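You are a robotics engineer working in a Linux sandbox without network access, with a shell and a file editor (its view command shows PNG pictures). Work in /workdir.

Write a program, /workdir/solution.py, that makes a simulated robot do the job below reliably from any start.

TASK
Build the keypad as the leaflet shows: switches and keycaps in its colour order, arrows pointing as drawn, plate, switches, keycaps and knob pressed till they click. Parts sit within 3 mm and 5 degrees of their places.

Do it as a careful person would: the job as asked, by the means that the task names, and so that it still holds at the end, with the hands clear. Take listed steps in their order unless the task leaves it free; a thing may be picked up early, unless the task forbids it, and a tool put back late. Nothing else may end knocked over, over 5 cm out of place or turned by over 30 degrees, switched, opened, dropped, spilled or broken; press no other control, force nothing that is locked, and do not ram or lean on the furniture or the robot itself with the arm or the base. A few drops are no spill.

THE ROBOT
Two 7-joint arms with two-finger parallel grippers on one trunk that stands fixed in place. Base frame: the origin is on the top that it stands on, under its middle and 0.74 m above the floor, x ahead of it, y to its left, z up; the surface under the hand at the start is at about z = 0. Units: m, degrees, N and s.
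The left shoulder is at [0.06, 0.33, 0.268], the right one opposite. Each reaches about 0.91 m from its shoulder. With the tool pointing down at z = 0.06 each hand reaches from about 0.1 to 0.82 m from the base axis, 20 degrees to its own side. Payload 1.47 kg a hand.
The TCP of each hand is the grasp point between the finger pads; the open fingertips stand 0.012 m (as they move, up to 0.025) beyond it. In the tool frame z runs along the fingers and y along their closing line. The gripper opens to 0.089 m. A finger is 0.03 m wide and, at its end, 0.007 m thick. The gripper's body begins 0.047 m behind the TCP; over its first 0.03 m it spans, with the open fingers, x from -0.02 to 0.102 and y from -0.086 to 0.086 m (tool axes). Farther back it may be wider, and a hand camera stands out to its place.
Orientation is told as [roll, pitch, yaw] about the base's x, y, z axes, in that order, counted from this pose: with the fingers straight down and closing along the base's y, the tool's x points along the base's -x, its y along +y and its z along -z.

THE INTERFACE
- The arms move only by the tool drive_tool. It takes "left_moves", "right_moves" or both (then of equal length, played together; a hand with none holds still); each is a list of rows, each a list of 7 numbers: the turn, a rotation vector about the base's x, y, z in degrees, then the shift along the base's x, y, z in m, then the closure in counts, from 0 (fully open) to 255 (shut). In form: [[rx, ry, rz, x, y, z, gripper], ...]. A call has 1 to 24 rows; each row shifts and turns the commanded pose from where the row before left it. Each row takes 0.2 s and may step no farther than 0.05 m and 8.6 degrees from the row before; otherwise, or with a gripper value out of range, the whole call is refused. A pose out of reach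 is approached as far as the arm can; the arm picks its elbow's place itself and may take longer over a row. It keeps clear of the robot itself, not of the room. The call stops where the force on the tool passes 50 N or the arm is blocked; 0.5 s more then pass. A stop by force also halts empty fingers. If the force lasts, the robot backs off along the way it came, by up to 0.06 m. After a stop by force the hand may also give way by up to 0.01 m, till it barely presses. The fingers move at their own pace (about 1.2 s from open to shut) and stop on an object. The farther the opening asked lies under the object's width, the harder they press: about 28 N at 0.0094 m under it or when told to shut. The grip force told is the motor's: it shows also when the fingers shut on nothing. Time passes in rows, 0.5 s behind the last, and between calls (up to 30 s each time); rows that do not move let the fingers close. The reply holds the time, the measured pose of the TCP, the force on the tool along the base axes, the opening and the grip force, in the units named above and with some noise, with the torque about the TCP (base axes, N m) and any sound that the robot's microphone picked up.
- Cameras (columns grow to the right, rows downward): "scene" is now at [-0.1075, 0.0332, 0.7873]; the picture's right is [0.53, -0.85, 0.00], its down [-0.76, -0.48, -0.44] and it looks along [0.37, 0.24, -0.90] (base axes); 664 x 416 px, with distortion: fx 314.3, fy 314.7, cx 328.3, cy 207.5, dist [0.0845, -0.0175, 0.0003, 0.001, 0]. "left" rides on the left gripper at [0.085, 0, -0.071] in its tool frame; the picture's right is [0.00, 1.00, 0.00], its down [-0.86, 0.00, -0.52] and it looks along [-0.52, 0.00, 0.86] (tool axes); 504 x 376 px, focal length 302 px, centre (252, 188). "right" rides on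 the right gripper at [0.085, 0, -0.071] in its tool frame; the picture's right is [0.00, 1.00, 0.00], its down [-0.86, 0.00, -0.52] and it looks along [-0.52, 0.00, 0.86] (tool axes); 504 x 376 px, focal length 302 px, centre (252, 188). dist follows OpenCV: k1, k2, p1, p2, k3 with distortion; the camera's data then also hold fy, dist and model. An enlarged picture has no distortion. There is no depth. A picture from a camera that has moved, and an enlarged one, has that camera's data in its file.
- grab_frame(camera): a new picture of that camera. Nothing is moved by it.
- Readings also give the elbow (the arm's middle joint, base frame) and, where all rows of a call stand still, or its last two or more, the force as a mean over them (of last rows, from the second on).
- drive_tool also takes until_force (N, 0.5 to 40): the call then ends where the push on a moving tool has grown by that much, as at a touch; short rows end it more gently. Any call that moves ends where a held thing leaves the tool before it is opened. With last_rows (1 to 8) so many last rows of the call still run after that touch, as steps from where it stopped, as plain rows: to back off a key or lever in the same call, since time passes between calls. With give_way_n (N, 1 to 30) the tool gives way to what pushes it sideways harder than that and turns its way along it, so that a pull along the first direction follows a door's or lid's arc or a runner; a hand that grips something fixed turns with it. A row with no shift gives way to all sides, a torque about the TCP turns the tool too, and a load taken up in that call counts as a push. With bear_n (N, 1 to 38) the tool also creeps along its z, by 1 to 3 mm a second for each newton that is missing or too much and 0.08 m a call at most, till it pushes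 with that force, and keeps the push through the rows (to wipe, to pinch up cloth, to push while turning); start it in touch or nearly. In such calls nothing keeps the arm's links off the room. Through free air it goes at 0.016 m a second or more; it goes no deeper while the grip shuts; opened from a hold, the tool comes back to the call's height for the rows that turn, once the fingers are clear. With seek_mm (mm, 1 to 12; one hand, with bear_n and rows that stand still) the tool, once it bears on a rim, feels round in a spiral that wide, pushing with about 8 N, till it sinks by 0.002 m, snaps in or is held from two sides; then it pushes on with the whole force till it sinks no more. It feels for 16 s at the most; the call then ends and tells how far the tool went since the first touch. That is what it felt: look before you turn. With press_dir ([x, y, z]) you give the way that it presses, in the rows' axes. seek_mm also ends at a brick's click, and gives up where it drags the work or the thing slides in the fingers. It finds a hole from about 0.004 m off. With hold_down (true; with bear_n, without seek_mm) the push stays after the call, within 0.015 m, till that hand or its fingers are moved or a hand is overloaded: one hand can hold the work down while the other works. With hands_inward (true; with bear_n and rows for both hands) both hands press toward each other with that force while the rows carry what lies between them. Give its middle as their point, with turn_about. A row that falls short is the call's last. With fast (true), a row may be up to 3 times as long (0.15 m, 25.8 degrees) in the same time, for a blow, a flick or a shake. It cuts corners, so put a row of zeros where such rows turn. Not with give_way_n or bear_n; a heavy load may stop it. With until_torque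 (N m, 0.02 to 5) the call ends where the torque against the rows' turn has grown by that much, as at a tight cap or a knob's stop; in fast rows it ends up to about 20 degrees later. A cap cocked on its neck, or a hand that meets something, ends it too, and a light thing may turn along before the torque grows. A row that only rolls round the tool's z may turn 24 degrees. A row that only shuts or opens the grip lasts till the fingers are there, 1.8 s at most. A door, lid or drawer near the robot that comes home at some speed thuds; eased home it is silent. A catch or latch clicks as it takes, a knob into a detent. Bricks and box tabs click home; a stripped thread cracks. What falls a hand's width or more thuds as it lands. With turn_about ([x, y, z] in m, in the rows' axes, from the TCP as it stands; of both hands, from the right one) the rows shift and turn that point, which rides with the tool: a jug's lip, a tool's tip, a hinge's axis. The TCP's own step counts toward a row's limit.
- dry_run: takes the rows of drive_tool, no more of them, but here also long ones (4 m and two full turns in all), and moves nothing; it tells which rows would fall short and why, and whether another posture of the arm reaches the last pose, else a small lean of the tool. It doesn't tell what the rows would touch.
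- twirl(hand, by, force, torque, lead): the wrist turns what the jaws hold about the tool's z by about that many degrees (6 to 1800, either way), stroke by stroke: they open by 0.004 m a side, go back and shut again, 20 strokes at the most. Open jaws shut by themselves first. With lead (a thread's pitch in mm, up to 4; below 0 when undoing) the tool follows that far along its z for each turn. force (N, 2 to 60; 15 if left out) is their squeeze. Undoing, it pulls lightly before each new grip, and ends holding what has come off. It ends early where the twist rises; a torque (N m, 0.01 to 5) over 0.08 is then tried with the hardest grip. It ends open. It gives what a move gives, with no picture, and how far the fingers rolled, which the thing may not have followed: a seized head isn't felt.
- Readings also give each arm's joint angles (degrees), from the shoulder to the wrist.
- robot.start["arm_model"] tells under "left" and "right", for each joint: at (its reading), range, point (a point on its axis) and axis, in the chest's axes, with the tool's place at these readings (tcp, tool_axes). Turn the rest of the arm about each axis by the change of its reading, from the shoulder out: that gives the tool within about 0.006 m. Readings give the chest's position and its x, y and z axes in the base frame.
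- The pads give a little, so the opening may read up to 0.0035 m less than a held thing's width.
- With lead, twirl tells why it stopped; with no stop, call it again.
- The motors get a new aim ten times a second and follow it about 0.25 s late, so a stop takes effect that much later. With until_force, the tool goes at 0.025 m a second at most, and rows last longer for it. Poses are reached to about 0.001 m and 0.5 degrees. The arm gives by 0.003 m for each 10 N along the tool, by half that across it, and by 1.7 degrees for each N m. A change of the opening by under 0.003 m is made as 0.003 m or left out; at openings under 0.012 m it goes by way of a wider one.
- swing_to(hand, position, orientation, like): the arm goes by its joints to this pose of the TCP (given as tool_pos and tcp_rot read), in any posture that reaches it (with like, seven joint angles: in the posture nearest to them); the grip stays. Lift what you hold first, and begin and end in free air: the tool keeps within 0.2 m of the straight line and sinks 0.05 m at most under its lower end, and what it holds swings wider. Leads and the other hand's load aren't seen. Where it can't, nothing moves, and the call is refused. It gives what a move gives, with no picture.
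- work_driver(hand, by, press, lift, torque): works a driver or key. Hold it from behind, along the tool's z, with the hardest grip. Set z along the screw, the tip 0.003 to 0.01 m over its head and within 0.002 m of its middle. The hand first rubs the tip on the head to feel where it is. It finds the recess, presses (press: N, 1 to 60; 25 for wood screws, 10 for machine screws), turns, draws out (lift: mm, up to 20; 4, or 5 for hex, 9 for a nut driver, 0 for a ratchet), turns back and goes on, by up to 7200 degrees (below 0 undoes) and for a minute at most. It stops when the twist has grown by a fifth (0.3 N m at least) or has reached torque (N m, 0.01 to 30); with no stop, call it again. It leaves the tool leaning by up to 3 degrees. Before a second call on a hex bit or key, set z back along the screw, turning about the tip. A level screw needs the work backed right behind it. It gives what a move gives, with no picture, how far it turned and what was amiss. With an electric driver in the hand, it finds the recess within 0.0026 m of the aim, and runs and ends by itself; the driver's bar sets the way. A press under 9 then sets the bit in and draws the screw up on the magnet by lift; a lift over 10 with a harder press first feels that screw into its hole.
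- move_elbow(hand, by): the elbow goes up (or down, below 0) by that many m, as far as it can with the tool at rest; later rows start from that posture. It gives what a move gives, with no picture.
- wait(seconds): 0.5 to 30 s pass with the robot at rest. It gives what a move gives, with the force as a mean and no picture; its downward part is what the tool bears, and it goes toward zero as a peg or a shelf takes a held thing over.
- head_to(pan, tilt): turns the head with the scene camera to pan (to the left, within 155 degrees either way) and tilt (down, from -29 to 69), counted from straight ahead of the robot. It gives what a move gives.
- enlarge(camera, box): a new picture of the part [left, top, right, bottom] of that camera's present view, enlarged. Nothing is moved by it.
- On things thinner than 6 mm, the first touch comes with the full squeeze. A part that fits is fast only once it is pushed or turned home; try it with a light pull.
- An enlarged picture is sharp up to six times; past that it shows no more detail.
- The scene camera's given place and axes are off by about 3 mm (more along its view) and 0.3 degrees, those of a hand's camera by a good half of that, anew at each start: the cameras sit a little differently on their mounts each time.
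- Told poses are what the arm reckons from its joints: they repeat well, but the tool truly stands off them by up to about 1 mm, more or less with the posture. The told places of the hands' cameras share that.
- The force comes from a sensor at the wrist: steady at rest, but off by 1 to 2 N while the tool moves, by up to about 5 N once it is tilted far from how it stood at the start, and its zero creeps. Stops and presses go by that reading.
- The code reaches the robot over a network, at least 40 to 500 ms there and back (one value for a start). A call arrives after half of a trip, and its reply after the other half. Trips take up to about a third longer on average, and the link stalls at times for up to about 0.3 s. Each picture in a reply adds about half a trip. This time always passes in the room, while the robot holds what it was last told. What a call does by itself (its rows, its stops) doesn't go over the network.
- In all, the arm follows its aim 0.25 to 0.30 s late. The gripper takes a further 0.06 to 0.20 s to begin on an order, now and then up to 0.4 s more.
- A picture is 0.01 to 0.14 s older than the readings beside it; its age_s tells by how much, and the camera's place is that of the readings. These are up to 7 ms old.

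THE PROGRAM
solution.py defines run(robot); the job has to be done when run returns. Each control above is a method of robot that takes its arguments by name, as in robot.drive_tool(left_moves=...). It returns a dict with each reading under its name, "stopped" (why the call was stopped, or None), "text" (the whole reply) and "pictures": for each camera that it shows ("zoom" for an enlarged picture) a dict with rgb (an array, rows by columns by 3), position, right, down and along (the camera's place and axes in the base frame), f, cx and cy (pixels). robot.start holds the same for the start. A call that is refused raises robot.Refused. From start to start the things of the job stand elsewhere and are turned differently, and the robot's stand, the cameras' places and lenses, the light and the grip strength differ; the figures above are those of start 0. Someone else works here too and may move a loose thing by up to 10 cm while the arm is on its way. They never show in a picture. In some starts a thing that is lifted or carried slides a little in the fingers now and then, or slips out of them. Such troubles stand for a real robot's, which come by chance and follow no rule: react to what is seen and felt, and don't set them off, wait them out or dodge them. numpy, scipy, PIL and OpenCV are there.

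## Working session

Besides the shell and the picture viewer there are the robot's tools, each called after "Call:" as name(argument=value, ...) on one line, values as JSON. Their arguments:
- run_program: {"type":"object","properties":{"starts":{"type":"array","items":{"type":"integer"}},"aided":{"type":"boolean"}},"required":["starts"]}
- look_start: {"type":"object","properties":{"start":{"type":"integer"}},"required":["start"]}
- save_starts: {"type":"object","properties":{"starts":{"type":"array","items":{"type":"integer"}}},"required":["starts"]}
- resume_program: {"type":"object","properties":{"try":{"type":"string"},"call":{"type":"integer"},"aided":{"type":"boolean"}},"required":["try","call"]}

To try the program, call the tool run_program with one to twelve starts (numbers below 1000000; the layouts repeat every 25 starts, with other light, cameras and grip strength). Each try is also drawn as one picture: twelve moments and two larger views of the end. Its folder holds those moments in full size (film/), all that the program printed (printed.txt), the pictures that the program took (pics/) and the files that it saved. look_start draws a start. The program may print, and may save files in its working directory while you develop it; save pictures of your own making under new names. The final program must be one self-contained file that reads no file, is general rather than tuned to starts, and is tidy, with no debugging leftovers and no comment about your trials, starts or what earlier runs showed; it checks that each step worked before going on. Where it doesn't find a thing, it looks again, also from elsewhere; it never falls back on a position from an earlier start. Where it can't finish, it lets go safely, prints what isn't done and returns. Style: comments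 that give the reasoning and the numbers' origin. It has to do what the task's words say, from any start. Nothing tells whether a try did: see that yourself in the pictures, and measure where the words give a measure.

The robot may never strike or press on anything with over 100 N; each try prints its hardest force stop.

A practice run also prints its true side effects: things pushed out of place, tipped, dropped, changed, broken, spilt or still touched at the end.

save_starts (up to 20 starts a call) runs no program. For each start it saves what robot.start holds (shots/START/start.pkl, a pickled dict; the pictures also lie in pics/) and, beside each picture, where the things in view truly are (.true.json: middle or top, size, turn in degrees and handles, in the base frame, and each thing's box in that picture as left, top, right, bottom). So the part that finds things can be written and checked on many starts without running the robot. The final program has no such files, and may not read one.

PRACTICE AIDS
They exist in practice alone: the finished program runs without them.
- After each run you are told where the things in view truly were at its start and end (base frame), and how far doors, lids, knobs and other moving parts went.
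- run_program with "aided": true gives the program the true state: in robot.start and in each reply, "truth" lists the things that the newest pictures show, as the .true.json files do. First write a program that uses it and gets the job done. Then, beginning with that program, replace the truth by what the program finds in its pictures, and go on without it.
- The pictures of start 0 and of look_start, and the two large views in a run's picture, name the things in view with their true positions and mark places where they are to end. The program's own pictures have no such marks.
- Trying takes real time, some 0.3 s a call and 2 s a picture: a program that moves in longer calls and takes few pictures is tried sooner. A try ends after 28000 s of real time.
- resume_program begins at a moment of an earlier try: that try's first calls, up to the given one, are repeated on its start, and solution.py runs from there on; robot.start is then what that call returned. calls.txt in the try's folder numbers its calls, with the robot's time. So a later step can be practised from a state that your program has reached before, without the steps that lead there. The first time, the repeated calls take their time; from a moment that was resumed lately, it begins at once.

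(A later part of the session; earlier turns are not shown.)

View /workdir/v.png

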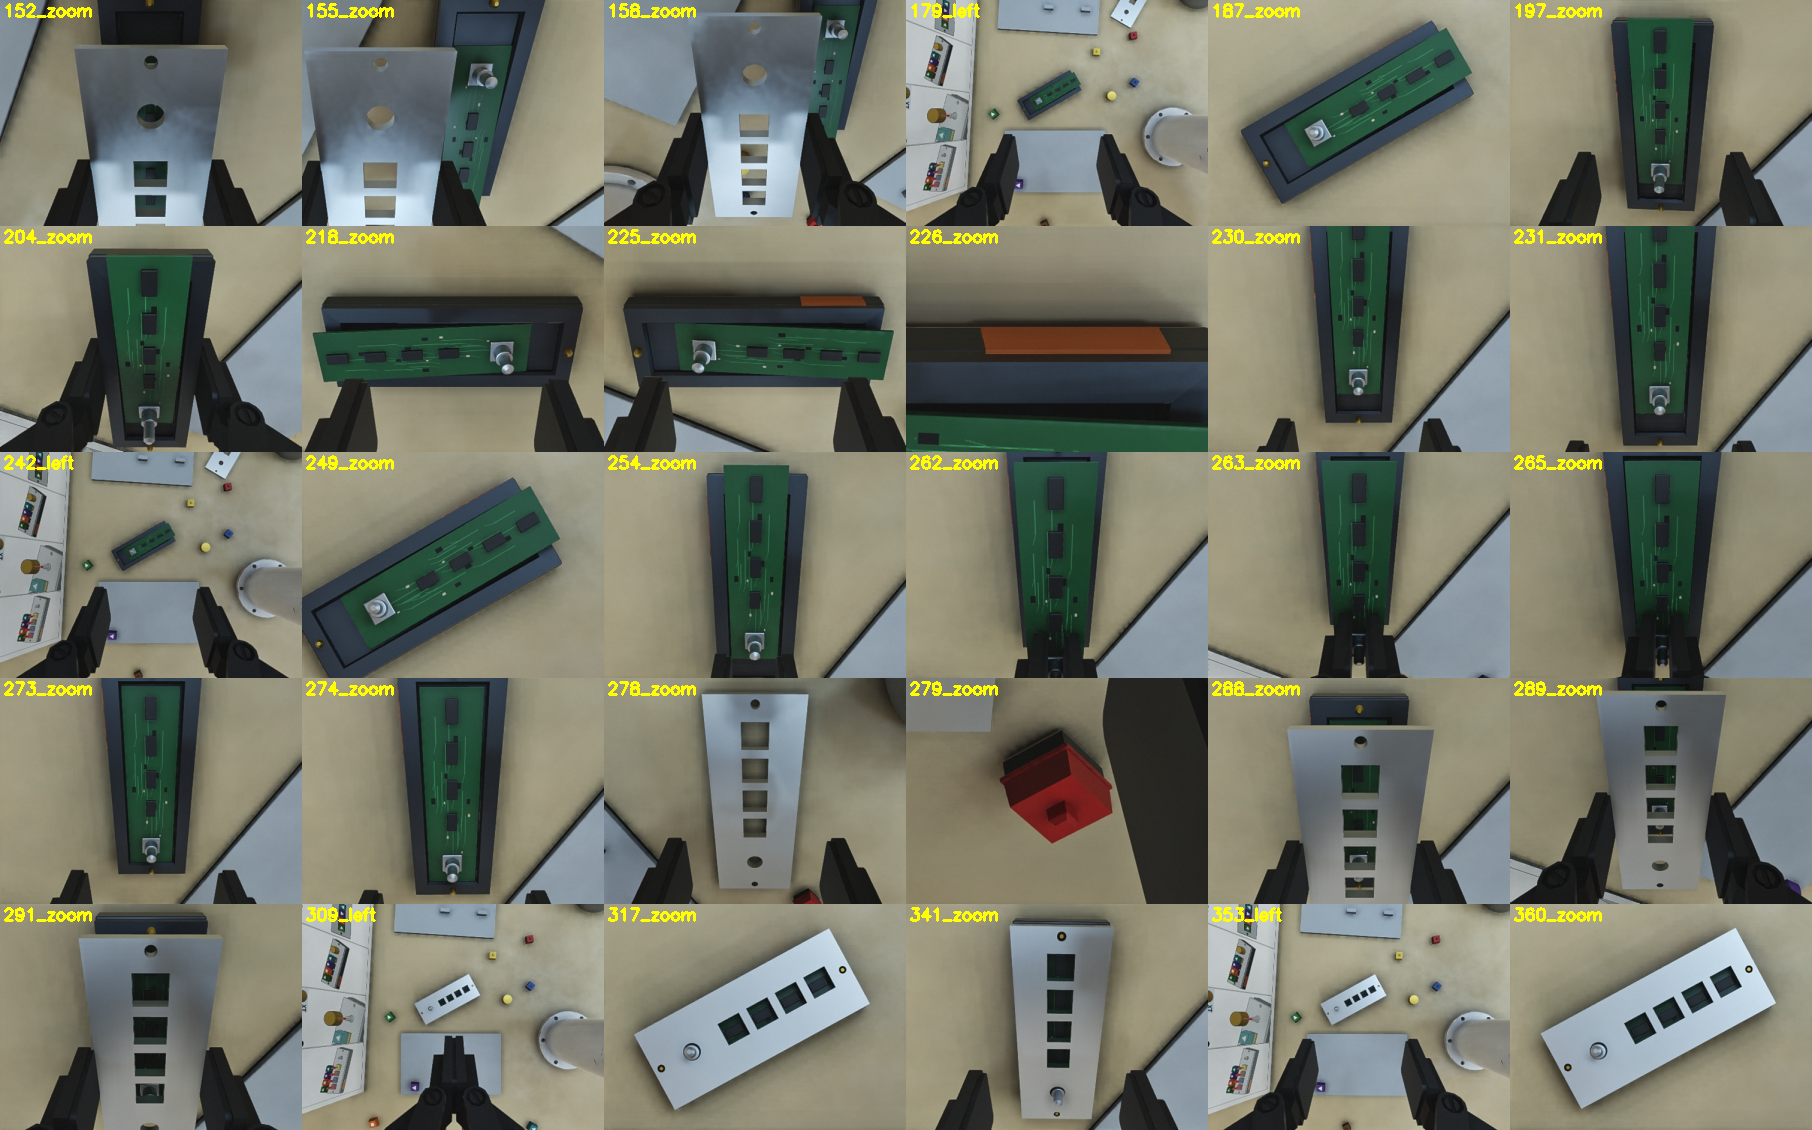

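```bash
cd /workdir && ls && md5sum solution.py final_078.py && wc -l src/*.py && cat src/h_job.py
```

```text
__pycache__
astdiff.py
bd.pkl
bp.py
cal1.py
cal2.py
cal3.py
cal4.py
cal5.py
cal6.py
cal7.py
cal8.py
dbg1.py
dbg2.py
dbg3.py
dev.py
ds.py
e1.py
e130.py
e2.py
e3.py
ed.py
ex
final_068.py
final_078.py
fing.pkl
foot1.py
good_026_dev.py
good_036_dev.py
ins.py
j4.py
j5.py
kv.py
kv2.py
lay.py
lay2.py
layout_poses.pkl
layouts.pkl
lg.sh
mc.py
mk.sh
mont.py
mp.py
off.py
pics
radii.py
rs.py
runs
rx.py
sb.sh
sheet.py
shots
show.py
sil.py
solution.py
src
src_037
src_042
src_046
src_047
src_053
src_057
src_061
src_066
src_068
src_078
st.py
start0
t1.py
t10.py
t11.py
t12.py
t13.py
t14.py
t15.py
t2.py
t20.py
t21.py
t22.py
t23.py
t24.py
t25.py
t26.py
t27.py
t3.py
t30.py
t31.py
t32.py
t33.py
t4.py
t40.py
t41.py
t42.py
t5.py
t6.py
t7.py
t8.py
t9.py
t_all.py
t_map.py
t_wrist.py
tidy1.py
tidy2.py
v
v.png
v2.png
b37437a95279ddc255838087fde249f2  solution.py
b37437a95279ddc255838087fde249f2  final_078.py
    19 src/a_head.py
   217 src/b_geom.py
   103 src/c_parts.py
    70 src/d_fit.py
   225 src/e_hand.py
   304 src/f_sight.py
   204 src/g_room.py
   888 src/h_job.py
  2030 total


# ---------------------------------------------------------------------------
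# The job
# ---------------------------------------------------------------------------

# Where the camera looks straight down from 0.4 m (x, y, yaw of the tool). The first three cover the work place.
LOOKOUTS = ((0.31, 0.37, -90), (0.31, 0.28, 90), (0.30, 0.03, 90))
MORE_LOOKOUTS = ((0.18, 0.10, 120), (0.25, -0.10, 0), (0.24, 0.50, -110), (0.40, 0.45, 180))
IN_SIGHT = ((0.07, -0.11), (0.47, 0.54))  # corners of the part of the table that is well seen from the first three
HOVER = 0.045  # clears every loose part, and what slips out of the fingers doesn't fall far
BACK = pose((0, 0, -HOVER))
TOUCH = 4  # N, twice the error of the force sensor while the tool moves
ATTEMPTS = 24  # for each part; a part that fell needs up to five to be upright in the hand again


class Setback(Exception):
    """A step didn't work out; the job goes on from what is then seen."""


class Builder:
    """Builds the keypad with the left hand. The case stands for the keypad, and its shape grows with each step."""

    def __init__(self, robot):
        self.hand = Hand(robot, "left")
        self.parts = kit()
        self.keypad = self.parts[0]
        self.built = []
        self.oriented = False
        self.shaken = False  # something went wrong with the plate since the board was last seen in its place
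        self.waywardness = 0  # after many attempts at one part, grasps from changing sides are favoured
        self.vain_searches = 0  # in a row
        self.doubts = []  # a part for each check that only half succeeded
        self.unreached = []  # tool poses that the arm failed to get to
        self.held = None  # (part, grasp, the part's pose in the tool frame)
        self.hold = 0.0  # the opening at which it is held
        self.holders, self.leaflets = np.zeros((2, *GRID.shape[:2]), np.float32)
        self.fixed = self.holders + 0.03
        self.gains = None

    # -- moving ---------------------------------------------------------------

    def lying(self):
        """The things that lie on the table, as far as they have been found."""
        held = self.held and self.held[0]
        return [part for part in self.parts if part.T is not None and part is not held and part not in self.built]

    def obstacles(self, *ignored):
        return Obstacles(self.fixed, [part for part in self.lying() if part not in ignored])

    def reaches(self, poses):
        """A quick test of tool poses: they lie in the arm's range, and its wrist stays off the leaflets."""
        return self.hand.reaches(poses) & stay_above(self.leaflets, poses, WRIST_POINTS)

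    def route(self, goal, then=(), lifts=(0, 0.05, 0.14)):
        """Poses that lead clear of everything to goal, from where the arm can go on to the poses in then."""
        hand, start, obstacles = self.hand, self.hand.aim, self.obstacles()
        points = hand_points(hand.opening, max(hand.opening, 0.03))
        if self.held:
            points = np.vstack([points, apply(self.held[2], part_points(self.held[0]))])
        asked = 0
        for lift, radius in product(lifts, (None, 0.3, 0.23)):
            level = max(start[2, 3], goal[2, 3]) + lift
            ends = [raised(T, level - T[2, 3]) for T in (start, goal)] if lift else [start, goal]
            # At a middling radius the upright hand turns freely, clear of both its own base and the leaflet.
            vias = [flat(*hand.base, z, bearing) @ tool_pose(radius, 0, 0, twist)
                    for _, bearing, z, twist in hand.polar(np.array(ends))] if radius else []
            stops = [start, ends[0], *vias, ends[1], goal]
            poses = [T for A, B in zip(stops, stops[1:]) if A is not B for T in hand.arc(A, B)]
            between = np.array(poses[1:-1]).reshape(-1, 4, 4)
            if obstacles.clear(between, points).all() and self.reaches(between[1:]).all():
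                if hand.can_follow(poses + list(then)):
                    return poses
                asked += 1
                if asked == 3:
                    break
        return None

    def follow(self, poses, **options):
        if not self.hand.move(*poses, **options):
            self.unreached.append(poses[-1])
            raise Setback("the arm was stopped on its way")

    def go(self, goals, then=lambda goal: ()):
        """Go to the first of the goals that can be reached, on a low way if there is one."""
        *choices, tried = tee(goals, 3)
        for lifts, choice in zip(((0, 0.05), (0.14,)), choices):
            for goal in choice:
                poses = self.route(goal, then(goal), lifts)
                if poses:
                    self.follow(poses, step=0.04)
                    return goal
        self.unreached += tried
        raise Setback("the arm finds no way")

    def barred(self, goal):
        """Whether the arm has failed twice to get to that tool pose, or to one right above it."""
        return sum(is_near(raised(T, goal[2, 3] - T[2, 3]), goal, 10, 10) for T in self.unreached) > 1

    def straighten_arm(self):
        """Reset the arm's posture in free air if it has drifted far."""
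        hand = self.hand
        if abs(hand.joints[2]) > 45 and not self.held:
            _, bearing, _, twist = hand.polar(hand.aim)
            # Farther to the right than 55 degrees the mast is in the way.
            self.go([flat(*hand.base, 0.17, max(bearing, -55)) @ tool_pose(0.25, 0, 0, np.clip(twist, 60, 300))])
            hand.upright_elbow()

    def sidestep(self):
        """Get out of a tight corner by the free step of 7 cm that leads nearest to the air over the work place."""
        steps = [0.07 * np.array(step) / np.linalg.norm(step) for step in product((1, 0, -1), repeat=3) if any(step)]
        goals = [pose(step) @ self.hand.aim for step in steps if step[2] >= 0]
        goals.sort(key=lambda T: np.linalg.norm(T[:3, 3] - (*WORK_PLACE, 0.2)))
        poses = next(filter(None, (self.route(goal, lifts=(0,)) for goal in goals)), None)
        if poses:
            self.hand.move(*poses)

    def viewpoints(self, point, distance, yaws, leans=(0,)):
        """Free tool poses from which the camera looks at the point."""
        poses = np.array([tool_pose(0, 0, 0, yaw, lean) for lean in leans for yaw in yaws])
        cameras = poses @ self.hand.mount
        poses[:, :3, 3] = point - distance * cameras[:, :3, 2] - cameras[:, :3, 3]
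        return poses[self.reaches(poses) & self.obstacles().clear(poses, hand_points(0, FULL_OPENING))]

    # -- looking --------------------------------------------------------------

    def past_load(self, view, margin=1.5 * MM):
        """Note in a view what the held part hides."""
        if self.held:
            view.blockers += [(solid.moved(self.hand.T @ self.held[2]), margin) for solid in self.held[0].shape.solids]
        return view

    def survey(self, wanted):
        """Look over the table from above; while a wanted part is still missing, look closer and from more places."""
        hand, before = self.hand, self.keypad.T
        sought = [part for part in self.parts if part not in self.built]
        stands, views = [], []
        # A search that has failed is repeated from slightly different places.
        aside = 0.025 * turn((0, 0, 130 * self.vain_searches))[0] * bool(self.vain_searches)
        for lookouts in (LOOKOUTS, MORE_LOOKOUTS):
            for x, y, yaw in lookouts:
                poses = self.viewpoints(aside + (x, y, 0), 0.4, (yaw,), (31,))
                if not any(map(self.route, poses)):
                    continue
                stands.append(self.go(poses))
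                if self.gains is None and hand.opening > 0.088:
                    hand.calibrate()
                views.append(hand.picture())
            if not views:
                raise Setback("the hand gets to no place to look from")
            overview = Overview(views)
            if self.gains is None:
                self.gains = overview.gains
            self.leaflets = overview.leaflets
            self.holders, self.fixed = fixed_heights(overview, self.lying(), hand.base)
            leads = self.identify(sought, overview, stands)
            self.holders, self.fixed = fixed_heights(overview, self.lying(), hand.base)
            for part in wanted:
                self.follow_up(part, leads.get(part, []))
            if all(part.T is not None for part in wanted):
                break
        self.vain_searches = self.vain_searches + 1 if any(part.T is None for part in wanted) else 0
        # Only the plate's holes tell the keypad's ends apart from above.
        stayed = before is not None and self.keypad.T is not None and is_near(before, self.keypad.T, 8, 8)
        if len(self.built) < 2 and not stayed:
            self.oriented = False

    def likely_places(self, part, overview):
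        """Level poses of the part's middle where the overview shows something like it; none if it is where it was."""
        ground = self.holders.copy()
        if part is not self.keypad and self.keypad.T is not None:
            # A part that fell may lie on the keypad, and then shows at another place in each view.
            stamp(ground, case_shape(), self.keypad.T)
            ground[ground > 0.01] = PLATE_TOP if len(self.built) > 1 else CASE_TOP * MM
        scores = overview.patches_like(part, ground + 7 * MM) if part.small else overview.edges_like(part)
        places = [raised(T, ground[cell_of(T[:3, 3])] + part.middle[2]) for T in overview.candidates(part, scores, 5)]
        if part.T is None:
            return places
        still_there = any(part.lies_at(T, 0.008) and (part.small or abs(wrap(yaw_of(T) - yaw_of(part.T), 180)) < 8)
                          for T in places)
        return [] if still_there else [part.place()] + places

    def identify(self, parts, overview, stands):
        """Enlarge each part's likely places from where they are seen best. Returns all fits with their qualities."""
        pending, fits = {part: self.likely_places(part, overview) for part in parts}, {}
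        while pending := {part: places for part, places in pending.items() if places}:
            jobs = []
            for part, places in pending.items():
                outline = apply(places[0], rect(*(part.size[:2] / MM + 12), 0))
                sight = [view.colours(outline[None])[1].sum() - np.linalg.norm((view.eye - places[0][:3, 3])[:2])
                         for view in overview.views]
                jobs.append((np.argmax(sight), part, places.pop(0), outline))
            for index, part, place, outline in sorted(jobs, key=lambda job: -job[0]):
                settled = [other for other in self.lying() if other is not part and not pending.get(other)]
                if part.small and any(other.small and other.lies_at(place, 0.007) for other in settled):
                    continue
                if not is_near(self.hand.aim, stands[index], 20, 5):
                    self.go([stands[index]])
                view = self.hand.look(outline, 1.1)
                last = part.T if part.T is not None and part.lies_at(place, MM) else None
                T, quality = self.examine(part, view, place, last)
                best = all(quality > other for other, _ in fits.setdefault(part, []))
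                fits[part].append((quality, T))
                # A middling fit may be a stripe or a shadow of that colour, so the other places get their turn.
                if best and self.accept(part, view, T, quality, 3 * MM) and quality > 0.76:
                    pending[part] = []
        return fits

    def follow_up(self, part, fits):
        """While a part is missing, look closely and from several sides at the poor fits that came nearest to it."""
        for quality, T in sorted(fits, key=lambda entry: -entry[0])[:2]:
            for side in (0, 120, 240):
                poses = self.viewpoints(apply(T, part.middle), 0.2, np.add(side, (0, 30, -30)), (15, -10, 35))
                if part.T is not None or quality < 0.35 or not any(map(self.route, poses)):
                    continue
                self.go(poses)
                view = self.hand.look(apply(T, part.shape.corners()), 2.2 if part.small else 1.3)
                self.accept(part, view, *self.examine(part, view, part.place(T), T), 1.7 * MM)

    def examine(self, part, view, place, last):
        """The pose and the quality of the part's best fit with its middle near place; last is a hint."""
        if not part.small:
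            return recognise_long(view, part, place, last)
        screens = [] if self.keypad.T is None else [solid.moved(self.keypad.T) for solid in self.keypad.shape.solids]
        silhouette = Silhouette(view, part, self.gains, place[:3, 3], screens)
        view.blockers += [(solid, -0.2 * MM) for solid in screens]
        return recognise_small(view, silhouette, last)

    def accept(self, part, view, T, quality, doubt):
        """Check a fit, and rest it on what it lies on if its height is off by no more than doubt."""
        # A part in plain sight shows 0.8 or more of its edges in their places, a chance fit up to about 0.6. It takes
        # less to believe that a thing is still where it was.
        if quality < (0.52 if part.T is not None and is_near(T, part.T, 3, 3) else 0.62 if part.small else 0.68):
            return False
        level = tilt_of(T) < (4 if part.small else 2) and T[2, 2] > 0
        if level:
            T = part.place(T) @ pose(-part.middle)
        lowest = min(T[2, 3], apply(T, part.shape.corners())[:, 2].min())
        # The picture tells the distance of a small part poorly, above all of a tumbled one; but it can't float.
        grounds, support = (0, HOLDER_TOP, PLATE_TOP), self.support(part, T) if part.small else np.inf
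        if not level and support < MM:
            grounds, doubt = (0,), 8 * MM
< truncated lines 362-710 >
...he label is on the side wall, from x = -53 to -21 mm; it is looked for on both walls.
        label = np.stack(np.meshgrid(np.linspace(-50, -24, 14), [-25.2], np.linspace(4, 9, 3)), -1)[0] * MM
        for half_turn in (0, 180):
            T = keypad.T @ flat(0, 0, 0, half_turn)
            poses = self.viewpoints(T[:3, 3], 0.21, yaw_of(T) + np.array([90, 65, 115, 45, 135]), (0, 12))
            if any(map(self.route, poses)):
                self.go(poses)
                self.relocate(keypad)
                points = apply(keypad.T @ flat(0, 0, 0, half_turn), label)
                rgb, _ = self.hand.look(points.reshape(-1, 3), 2).colours(points)
                rgb = rgb * self.gains
                shares[half_turn] = np.mean(likeness(rgb / rgb.mean(-1, keepdims=True), "label"))
        if not shares:
            raise Setback("the case's label can't be seen")
        # If only one wall can be seen, the label is on the other unless it shows on this one.
        half_turn = max((0, 180), key=lambda angle: shares.get(angle, 0.35))
        keypad.T = keypad.T @ flat(0, 0, 0, half_turn)
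        self.oriented = True

    def insert(self):
        """Lower the held part into its seat; if it meets the rim, work it in."""
        hand, keypad = self.hand, self.keypad
        part, grasp, _ = self.held
        kind, snaps = KINDS[part.kind], hand.snaps
        lead = (kind.entry - kind.seat) * MM

        def seated():
            self.check_hold()
            return hand.snaps > snaps or hand.T[2, 3] - goal[2, 3] < limit

        for _ in range(2):
            hover = self.go([raised(self.seat(part) @ grasp.tool, HOVER)], lambda T: [raised(T, -HOVER)])
            self.check_hold()
            if not self.refine(keypad):
                # The load can hide nearly all of the keypad, so it gets a second look from the side.
                self.go([pose(side * keypad.T[:3, 1]) @ hover for side in (0.055, -0.055)])
                self.relocate(keypad)
                self.go([raised(self.seat(part) @ grasp.tool, HOVER)])
            if not self.ready(part):
                raise Setback("the keypad has moved")
            sits_well = self.sits_well()
            self.follow([raised(self.seat(part) @ inverse(self.held[2]), lead + 7 * MM)])
            self.check_hold()
            # A dark part can be misjudged against the dark holes, so it gets a second look against another background.
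            if not sits_well and not self.sits_well():
                self.distrust_grasp()
                raise Setback(f"the {part.name} has slid in the fingers")
            self.line_up()
            goal = self.seat(part) @ inverse(self.held[2])
            self.follow([raised(goal, lead + 3.5 * MM)])
            hand.move(raised(goal, -3 * MM), step=1.5 * MM, until_force=TOUCH)
            # Parts that have to be pressed stop 1 to 1.6 mm over their seats, and heights are known to 1 mm.
            limit = min(2.4 * MM, 0.6 * lead)
            if not seated():
                hand.wiggle(1.5 if part.small else 0.4)
                # A small part is now either in or on the rim. Seeking when it is in would only drag the keypad round.
                limit = min(3.4 * MM, 0.85 * lead) if part.small else limit
            for _ in range(2):
                if seated() or not hand.seek():
                    break
            # Once it has entered, the part draws the light keypad along with it.
            keypad.T = pose((*(hand.T - goal)[:2, 3], 0)) @ keypad.T
            if seated():
                return self.let_go()
            self.follow([raised(hand.aim, 0.02)], step=0.004)
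        self.distrust_grasp()
        raise Setback(f"the {part.name} doesn't go into its seat")

    def sits_well(self):
        """Whether the held part is seen near enough to its proper place in the fingers; if so, that measure is kept."""
        part, grasp, _ = held = self.held
        limits = (3, 5) if part.small else (7, 8)
        if self.look_in_hand() and is_near(grasp.tool @ self.held[2], np.eye(4), *limits, part.kind == "knob"):
            return True
        self.held = held
        return False

    def line_up(self):
        """Measure the keypad right below the held part. Both are seen by one camera, whose own errors then cancel."""
        keypad, part = self.keypad, self.held[0]
        view = self.hand.look(apply(self.seat(part), rect(56, 56, 5) if part.small else rect(135, 55, 0)), 1.1)
        firm = (1.5, 1.5, 0.02, 0.02, 0.02, 0.5)
        T, quality = search(self.past_load(view, 0.7 * MM), keypad.shape, shifted(keypad.T, 2 * MM), firm, keypad.T)
        if quality > 0.6:
            keypad.T = T

    def nearest_grip(self, part):
        """Of the tool poses that put the part in, the one for which the hand has to turn least."""
        goals = [self.seat(part) @ grasp.tool for grasp in self.usable(part, self.keypad.T)]
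        if not goals:
            raise Setback("the keypad has moved")
        return min(goals, key=lambda goal: round(np.linalg.norm(rotation_between(self.hand.aim, goal))))

    def press(self, part):
        """Push the part with the shut fingertips, a few newtons more at a time, till it clicks."""
        hand = self.hand
        yaw = yaw_of(inverse(self.seat(part)) @ self.nearest_grip(part) @ pose(rotation=DOWN))
        home = self.seat(part) @ gripping(KINDS[part.kind].fine[0][0], part.size[2] / MM, yaw, 0)
        # The fingers shut above the part and, on the plate, above the encoder's shaft (33 mm).
        above = raised(home, 0.008 if part.small else 0.015)
        if np.linalg.norm(hand.aim[:2, 3] - home[:2, 3]) > 0.025 or not is_near(hand.aim, home, 150, 10):
            self.go([raised(home, HOVER)])
        self.follow([raised(hand.aim, above[2, 3] - hand.aim[2, 3])])
        hand.grip(0)
        self.follow([above])
        snaps, rest = hand.snaps, hand.force
        hand.move(raised(home, -2 * MM), step=1.5 * MM, until_force=TOUCH)
        for _ in range(24):
            push = hand.force - rest
            # Push fits take up to about 35 N, and at 50 N the robot stops by itself.
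            if hand.snaps > snaps or push[2] > 44:
                break
            # The arm gives 0.3 mm a newton, and pushes sideways as it bends: steer that away.
            row = np.r_[0, 0, 0, np.clip(0.12 * push[:2], -0.8, 0.8) * MM, -0.3 * min(5, 46 - push[2]) * MM]
            if not hand.drive([row, np.zeros(6), np.zeros(6)], loaded=True):
                break
        hand.move(raised(home, 2 * MM), step=0.004, loaded=True)

    def inspect(self, part):
        """Look at the keypad from above with the fingers open, and tell whether the part lies in its place."""
        hand, keypad = self.hand, self.keypad
        others = [other for other in self.built if other is not part]
        hand.set_opening(0.06)
        self.go([raised(self.nearest_grip(part), 0.05)])
        hand.grip(0.06)
        self.relocate(keypad)
        seat = self.seat(part)
        view = hand.look(apply(seat, part.shape.corners()), 1.7 if part.small else 1.15)
        if part.small:
            # An empty hole has much the same outline as a switch.
            silhouette = Silhouette(view, part, self.gains, apply(seat, part.middle))
            if part not in self.built and silhouette.shares(silhouette.painted(seat))[0] < 0.2:
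                return False
            view.blockers += [(solid.moved(keypad.T), -0.2 * MM) for solid in assembly(others).solids]
        # Held to the seat's height, a part that stands on the rim fits only well beside its place.
        T, quality = search(view, part.shape, shifted(seat, MM), (3, 3, 0.05, 0.1, 0.1, 3), seat)
        # In flat light a part shows little more than its outline. That is enough for one that has clicked.
        clicked = part in self.built and part.kind != "board"
        return quality > (0.45 if clicked else 0.55) and is_near(T, seat, 2.2, 4, part.kind == "knob")

    def in_seat(self, part):
        """Whether the part, as last seen, lies in its place or needs only a push to get there."""
        limits = (1.9, 2) if part.kind == "board" else (3, 6)
        return any(is_near(part.T @ flat(0, 0, 0, yaw), self.seat(part), *limits, part.kind == "knob")
                   for yaw in range(0, 360, part.symmetry))

    def add(self, part):
        """From now on the part belongs to the keypad."""
        self.built.append(part)
        self.shaken = False
        self.keypad.shape, self.keypad.symmetry = assembly(self.built), 360

    def check_board(self):
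        """Nothing holds the board till the plate is on, so a plate that fell or jammed may have knocked it out."""
        board, self.shaken = self.built[0], False
        if not self.inspect(board):
            board.lose(self.seat(board))
            self.built, self.keypad.shape = [], case_shape()
            raise Setback("the board has left its place")

    def ready(self, part):
        """Whether the part is in the hand in such a way that it can go straight into the keypad as that now stands."""
        held, grasp, _ = self.held
        return (held is part and grasp.fine and self.oriented and not self.shaken and self.workable(self.keypad.T)
                and any(np.allclose(grasp.tool, other.tool) for other in self.usable(part, self.keypad.T)))

    def fetch(self, part):
        """Do the next thing toward having the part in the hand or in its seat; True if it is."""
        keypad = self.keypad
        if not self.held:
            if not self.workable(keypad.T):
                return self.shift(keypad)
            if not self.oriented:
                self.orient()
            if self.in_seat(part):
                return True
            if self.shaken:
                if part in self.neighbours(keypad, 0.006):
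                    return self.shift(part)
                self.check_board()
            if not self.take(part, self.usable(part, keypad.T)):
                return self.shift(part)
        return self.ready(part) or self.put_aside()

    def attempt(self, part):
        """Do what is next needed to get the part in; returns True once it is."""
        hand, keypad = self.hand, self.keypad
        self.straighten_arm()
        missing = [thing for thing in (keypad, part) if thing.T is None and thing not in self.built]
        if missing:
            if self.held:
                self.put_aside()
            self.survey(missing)
            # A long part that has fallen on the case hides it.
            if keypad.T is None and self.built and part.T is not None and part not in self.built:
                if part.T[2, 3] > 0.011 and np.linalg.norm(part.T[:2, 3] - keypad.lost) < 0.06:
                    return self.shift(part)
            for thing in missing:
                if thing.T is None:
                    raise Setback(f"the {thing.name} is nowhere to be seen")
        if part not in self.built:
            if not self.fetch(part):
                return False
            snaps = hand.snaps
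            try:
                if self.held:
                    self.insert()
                if part.kind != "board" and hand.snaps == snaps:
                    self.press(part)
            finally:
                if hand.snaps > snaps and not self.held:
                    self.add(part)
        seen = self.inspect(part)
        if part in self.built:
            if not seen:
                self.doubt(part, "clicked, but isn't seen in its place")
        elif seen:
            if part.kind != "board":
                self.doubt(part, "is seen in its place, but no click was heard")
            self.add(part)
        else:
            part.lose(self.seat(part))
            raise Setback(f"the {part.name} isn't in its place")
        return True

    def doubt(self, part, remark):
        """A step whose check only half succeeds is repeated twice; then the job goes on, and says so."""
        self.doubts.append(part)
        if self.doubts.count(part) < 3:
            raise Setback(f"the {part.name} {remark}")
        print(f"Not certain: the {part.name} {remark}.")

    def back_off(self):
        """Get clear after a setback, and feel whether the fingers still hold something."""
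        hand = self.hand
        if hand.T[2, 3] < 0.09:
            hand.move(hand.aim @ pose((0, 0, -min(HOVER, 0.1 - hand.T[2, 3]))))
        if self.held:
            hand.grip(0)
            self.hold = hand.opening
            if hand.opening < 2 * MM:
                self.held[0].lose(hand.T)
                self.held = None

    def empty_hand(self):
        """Put down whatever is still held: in a free place if there is a way, else straight down."""
        try:
            if self.held:
                self.put_aside()
        except Setback:
            if self.held:
                self.hand.lower(raised(self.hand.aim, -self.hand.aim[2, 3]), 3)
                self.let_go()

    def withdraw(self, home):
        """Take the hand clear of the work and, if there is a way, back to where it began."""
        self.hand.move(self.hand.aim @ pose((0, 0, -0.08)))
        poses = self.route(home)
        if poses:
            self.hand.move(*poses, step=0.04)

    def build(self):
        """Work through the leaflet's steps; returns what stopped the job, or None."""
        for part in self.remaining():
            trouble = f"the {part.name} can't be got into the hand the right way"
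            for count in range(ATTEMPTS):
                self.waywardness = 2 * max(0, count - 5) * (count % 3 == 0)
                # The board may have to be put back before the plate can go on.
                due, before = part if part in self.built else self.remaining()[0], self.hand.aim
                try:
                    if self.attempt(due) and due is part:
                        break
                except (Setback, self.hand.robot.Refused, ValueError) as setback:
                    # A refused call, or a fit that finds nothing to hold on to, is got over in the same way.
                    trouble, self.shaken = str(setback), due.kind == "plate" and len(self.built) == 1
                    self.back_off()
                    if is_near(self.hand.aim, before, 5, 5):
                        self.sidestep()
                if self.vain_searches == 4:
                    return trouble
            else:
                return trouble
        return None


def run(robot):
    # The left hand reaches everything, so the right one is put out of its way, turning with its arm.
    right = Hand(robot, "right")
    right.rise(0.04)
    right.move(*right.arc(right.aim, tool_pose(0.3, -0.5, 0.34, right.polar(right.T)[3] - 35)), step=0.04)
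    builder = Builder(robot)
    builder.hand.rise(0.03)
    home = builder.hand.aim
    trouble = builder.build()
    builder.empty_hand()
    builder.withdraw(home)
    if trouble:
        print(f"Stopped: {trouble}. Not built in:", ", ".join(part.name for part in builder.remaining()))
```

```bash
cd /workdir && ls runs/078_start148 && cut -c1-220 runs/078_start148/calls.txt | sed -n 205,300p
```

```text
calls.txt
film
film.png
pics
printed.txt
solution.py
205 379.6 s drive_tool
206 379.8 s grab_frame
207 380.2 s dry_run
208 380.4 s dry_run
209 383.2 s drive_tool
210 383.4 s grab_frame
211 393.2 s dry_run
212 396.0 s drive_tool
213 396.2 s enlarge
214 397.5 s dry_run
215 400.0 s drive_tool
216 401.0 s drive_tool
217 401.2 s enlarge
218 401.9 s dry_run
219 402.9 s drive_tool
220 407.2 s drive_tool
221 408.6 s drive_tool
222 410.6 s drive_tool
223 410.9 s dry_run
224 411.9 s drive_tool
225 412.1 s enlarge
226 412.8 s enlarge
227 414.5 s drive_tool
228 414.7 s enlarge
229 415.9 s drive_tool
230 418.1 s drive_tool
231 419.5 s drive_tool
232 419.8 s dry_run
233 421.5 s drive_tool
234 422.5 s drive_tool
235 422.7 s enlarge
236 423.2 s enlarge
237 423.9 s dry_run
238 427.1 s drive_tool
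239 428.1 s drive_tool
240 428.3 s enlarge
241 428.8 s enlarge
242 429.8 s dry_run
243 430.8 s drive_tool
244 435.4 s drive_tool
245 437.3 s drive_tool
246 439.3 s drive_tool
247 439.6 s dry_run
248 442.6 s drive_tool
249 442.9 s enlarge
250 443.6 s enlarge
251 445.0 s drive_tool
252 445.3 s enlarge
253 446.7 s drive_tool
254 450.0 s drive_tool
255 452.4 s drive_tool
256 459.4 s drive_tool
257 461.0 s drive_tool
258 462.0 s drive_tool
259 463.0 s drive_tool
260 463.3 s dry_run
261 463.6 s dry_run
262 469.2 s drive_tool
263 472.9 s drive_tool
264 473.2 s grab_frame
265 473.6 s dry_run
266 473.9 s dry_run
267 479.5 s drive_tool
268 482.5 s drive_tool
269 482.7 s grab_frame
270 483.1 s dry_run
271 483.4 s dry_run
272 486.2 s drive_tool
273 486.4 s grab_frame
274 494.1 s dry_run
275 496.9 s drive_tool
276 497.1 s enlarge
277 498.2 s dry_run
278 500.9 s drive_tool
279 502.3 s drive_tool
280 503.3 s drive_tool
281 504.3 s drive_tool
282 507.5 s drive_tool
283 508.9 s drive_tool
284 510.3 s drive_tool
285 511.6 s drive_tool
286 513.0 s drive_tool
287 514.5 s drive_tool
288 515.9 s drive_tool
289 517.2 s drive_tool
290 518.6 s drive_tool
291 520.0 s drive_tool
292 521.4 s drive_tool
293 522.7 s drive_tool
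294 524.1 s drive_tool
295 526.1 s drive_tool
296 526.4 s dry_run
297 527.6 s drive_tool
298 528.5 s drive_tool
299 528.8 s enlarge
300 530.5 s drive_tool
```

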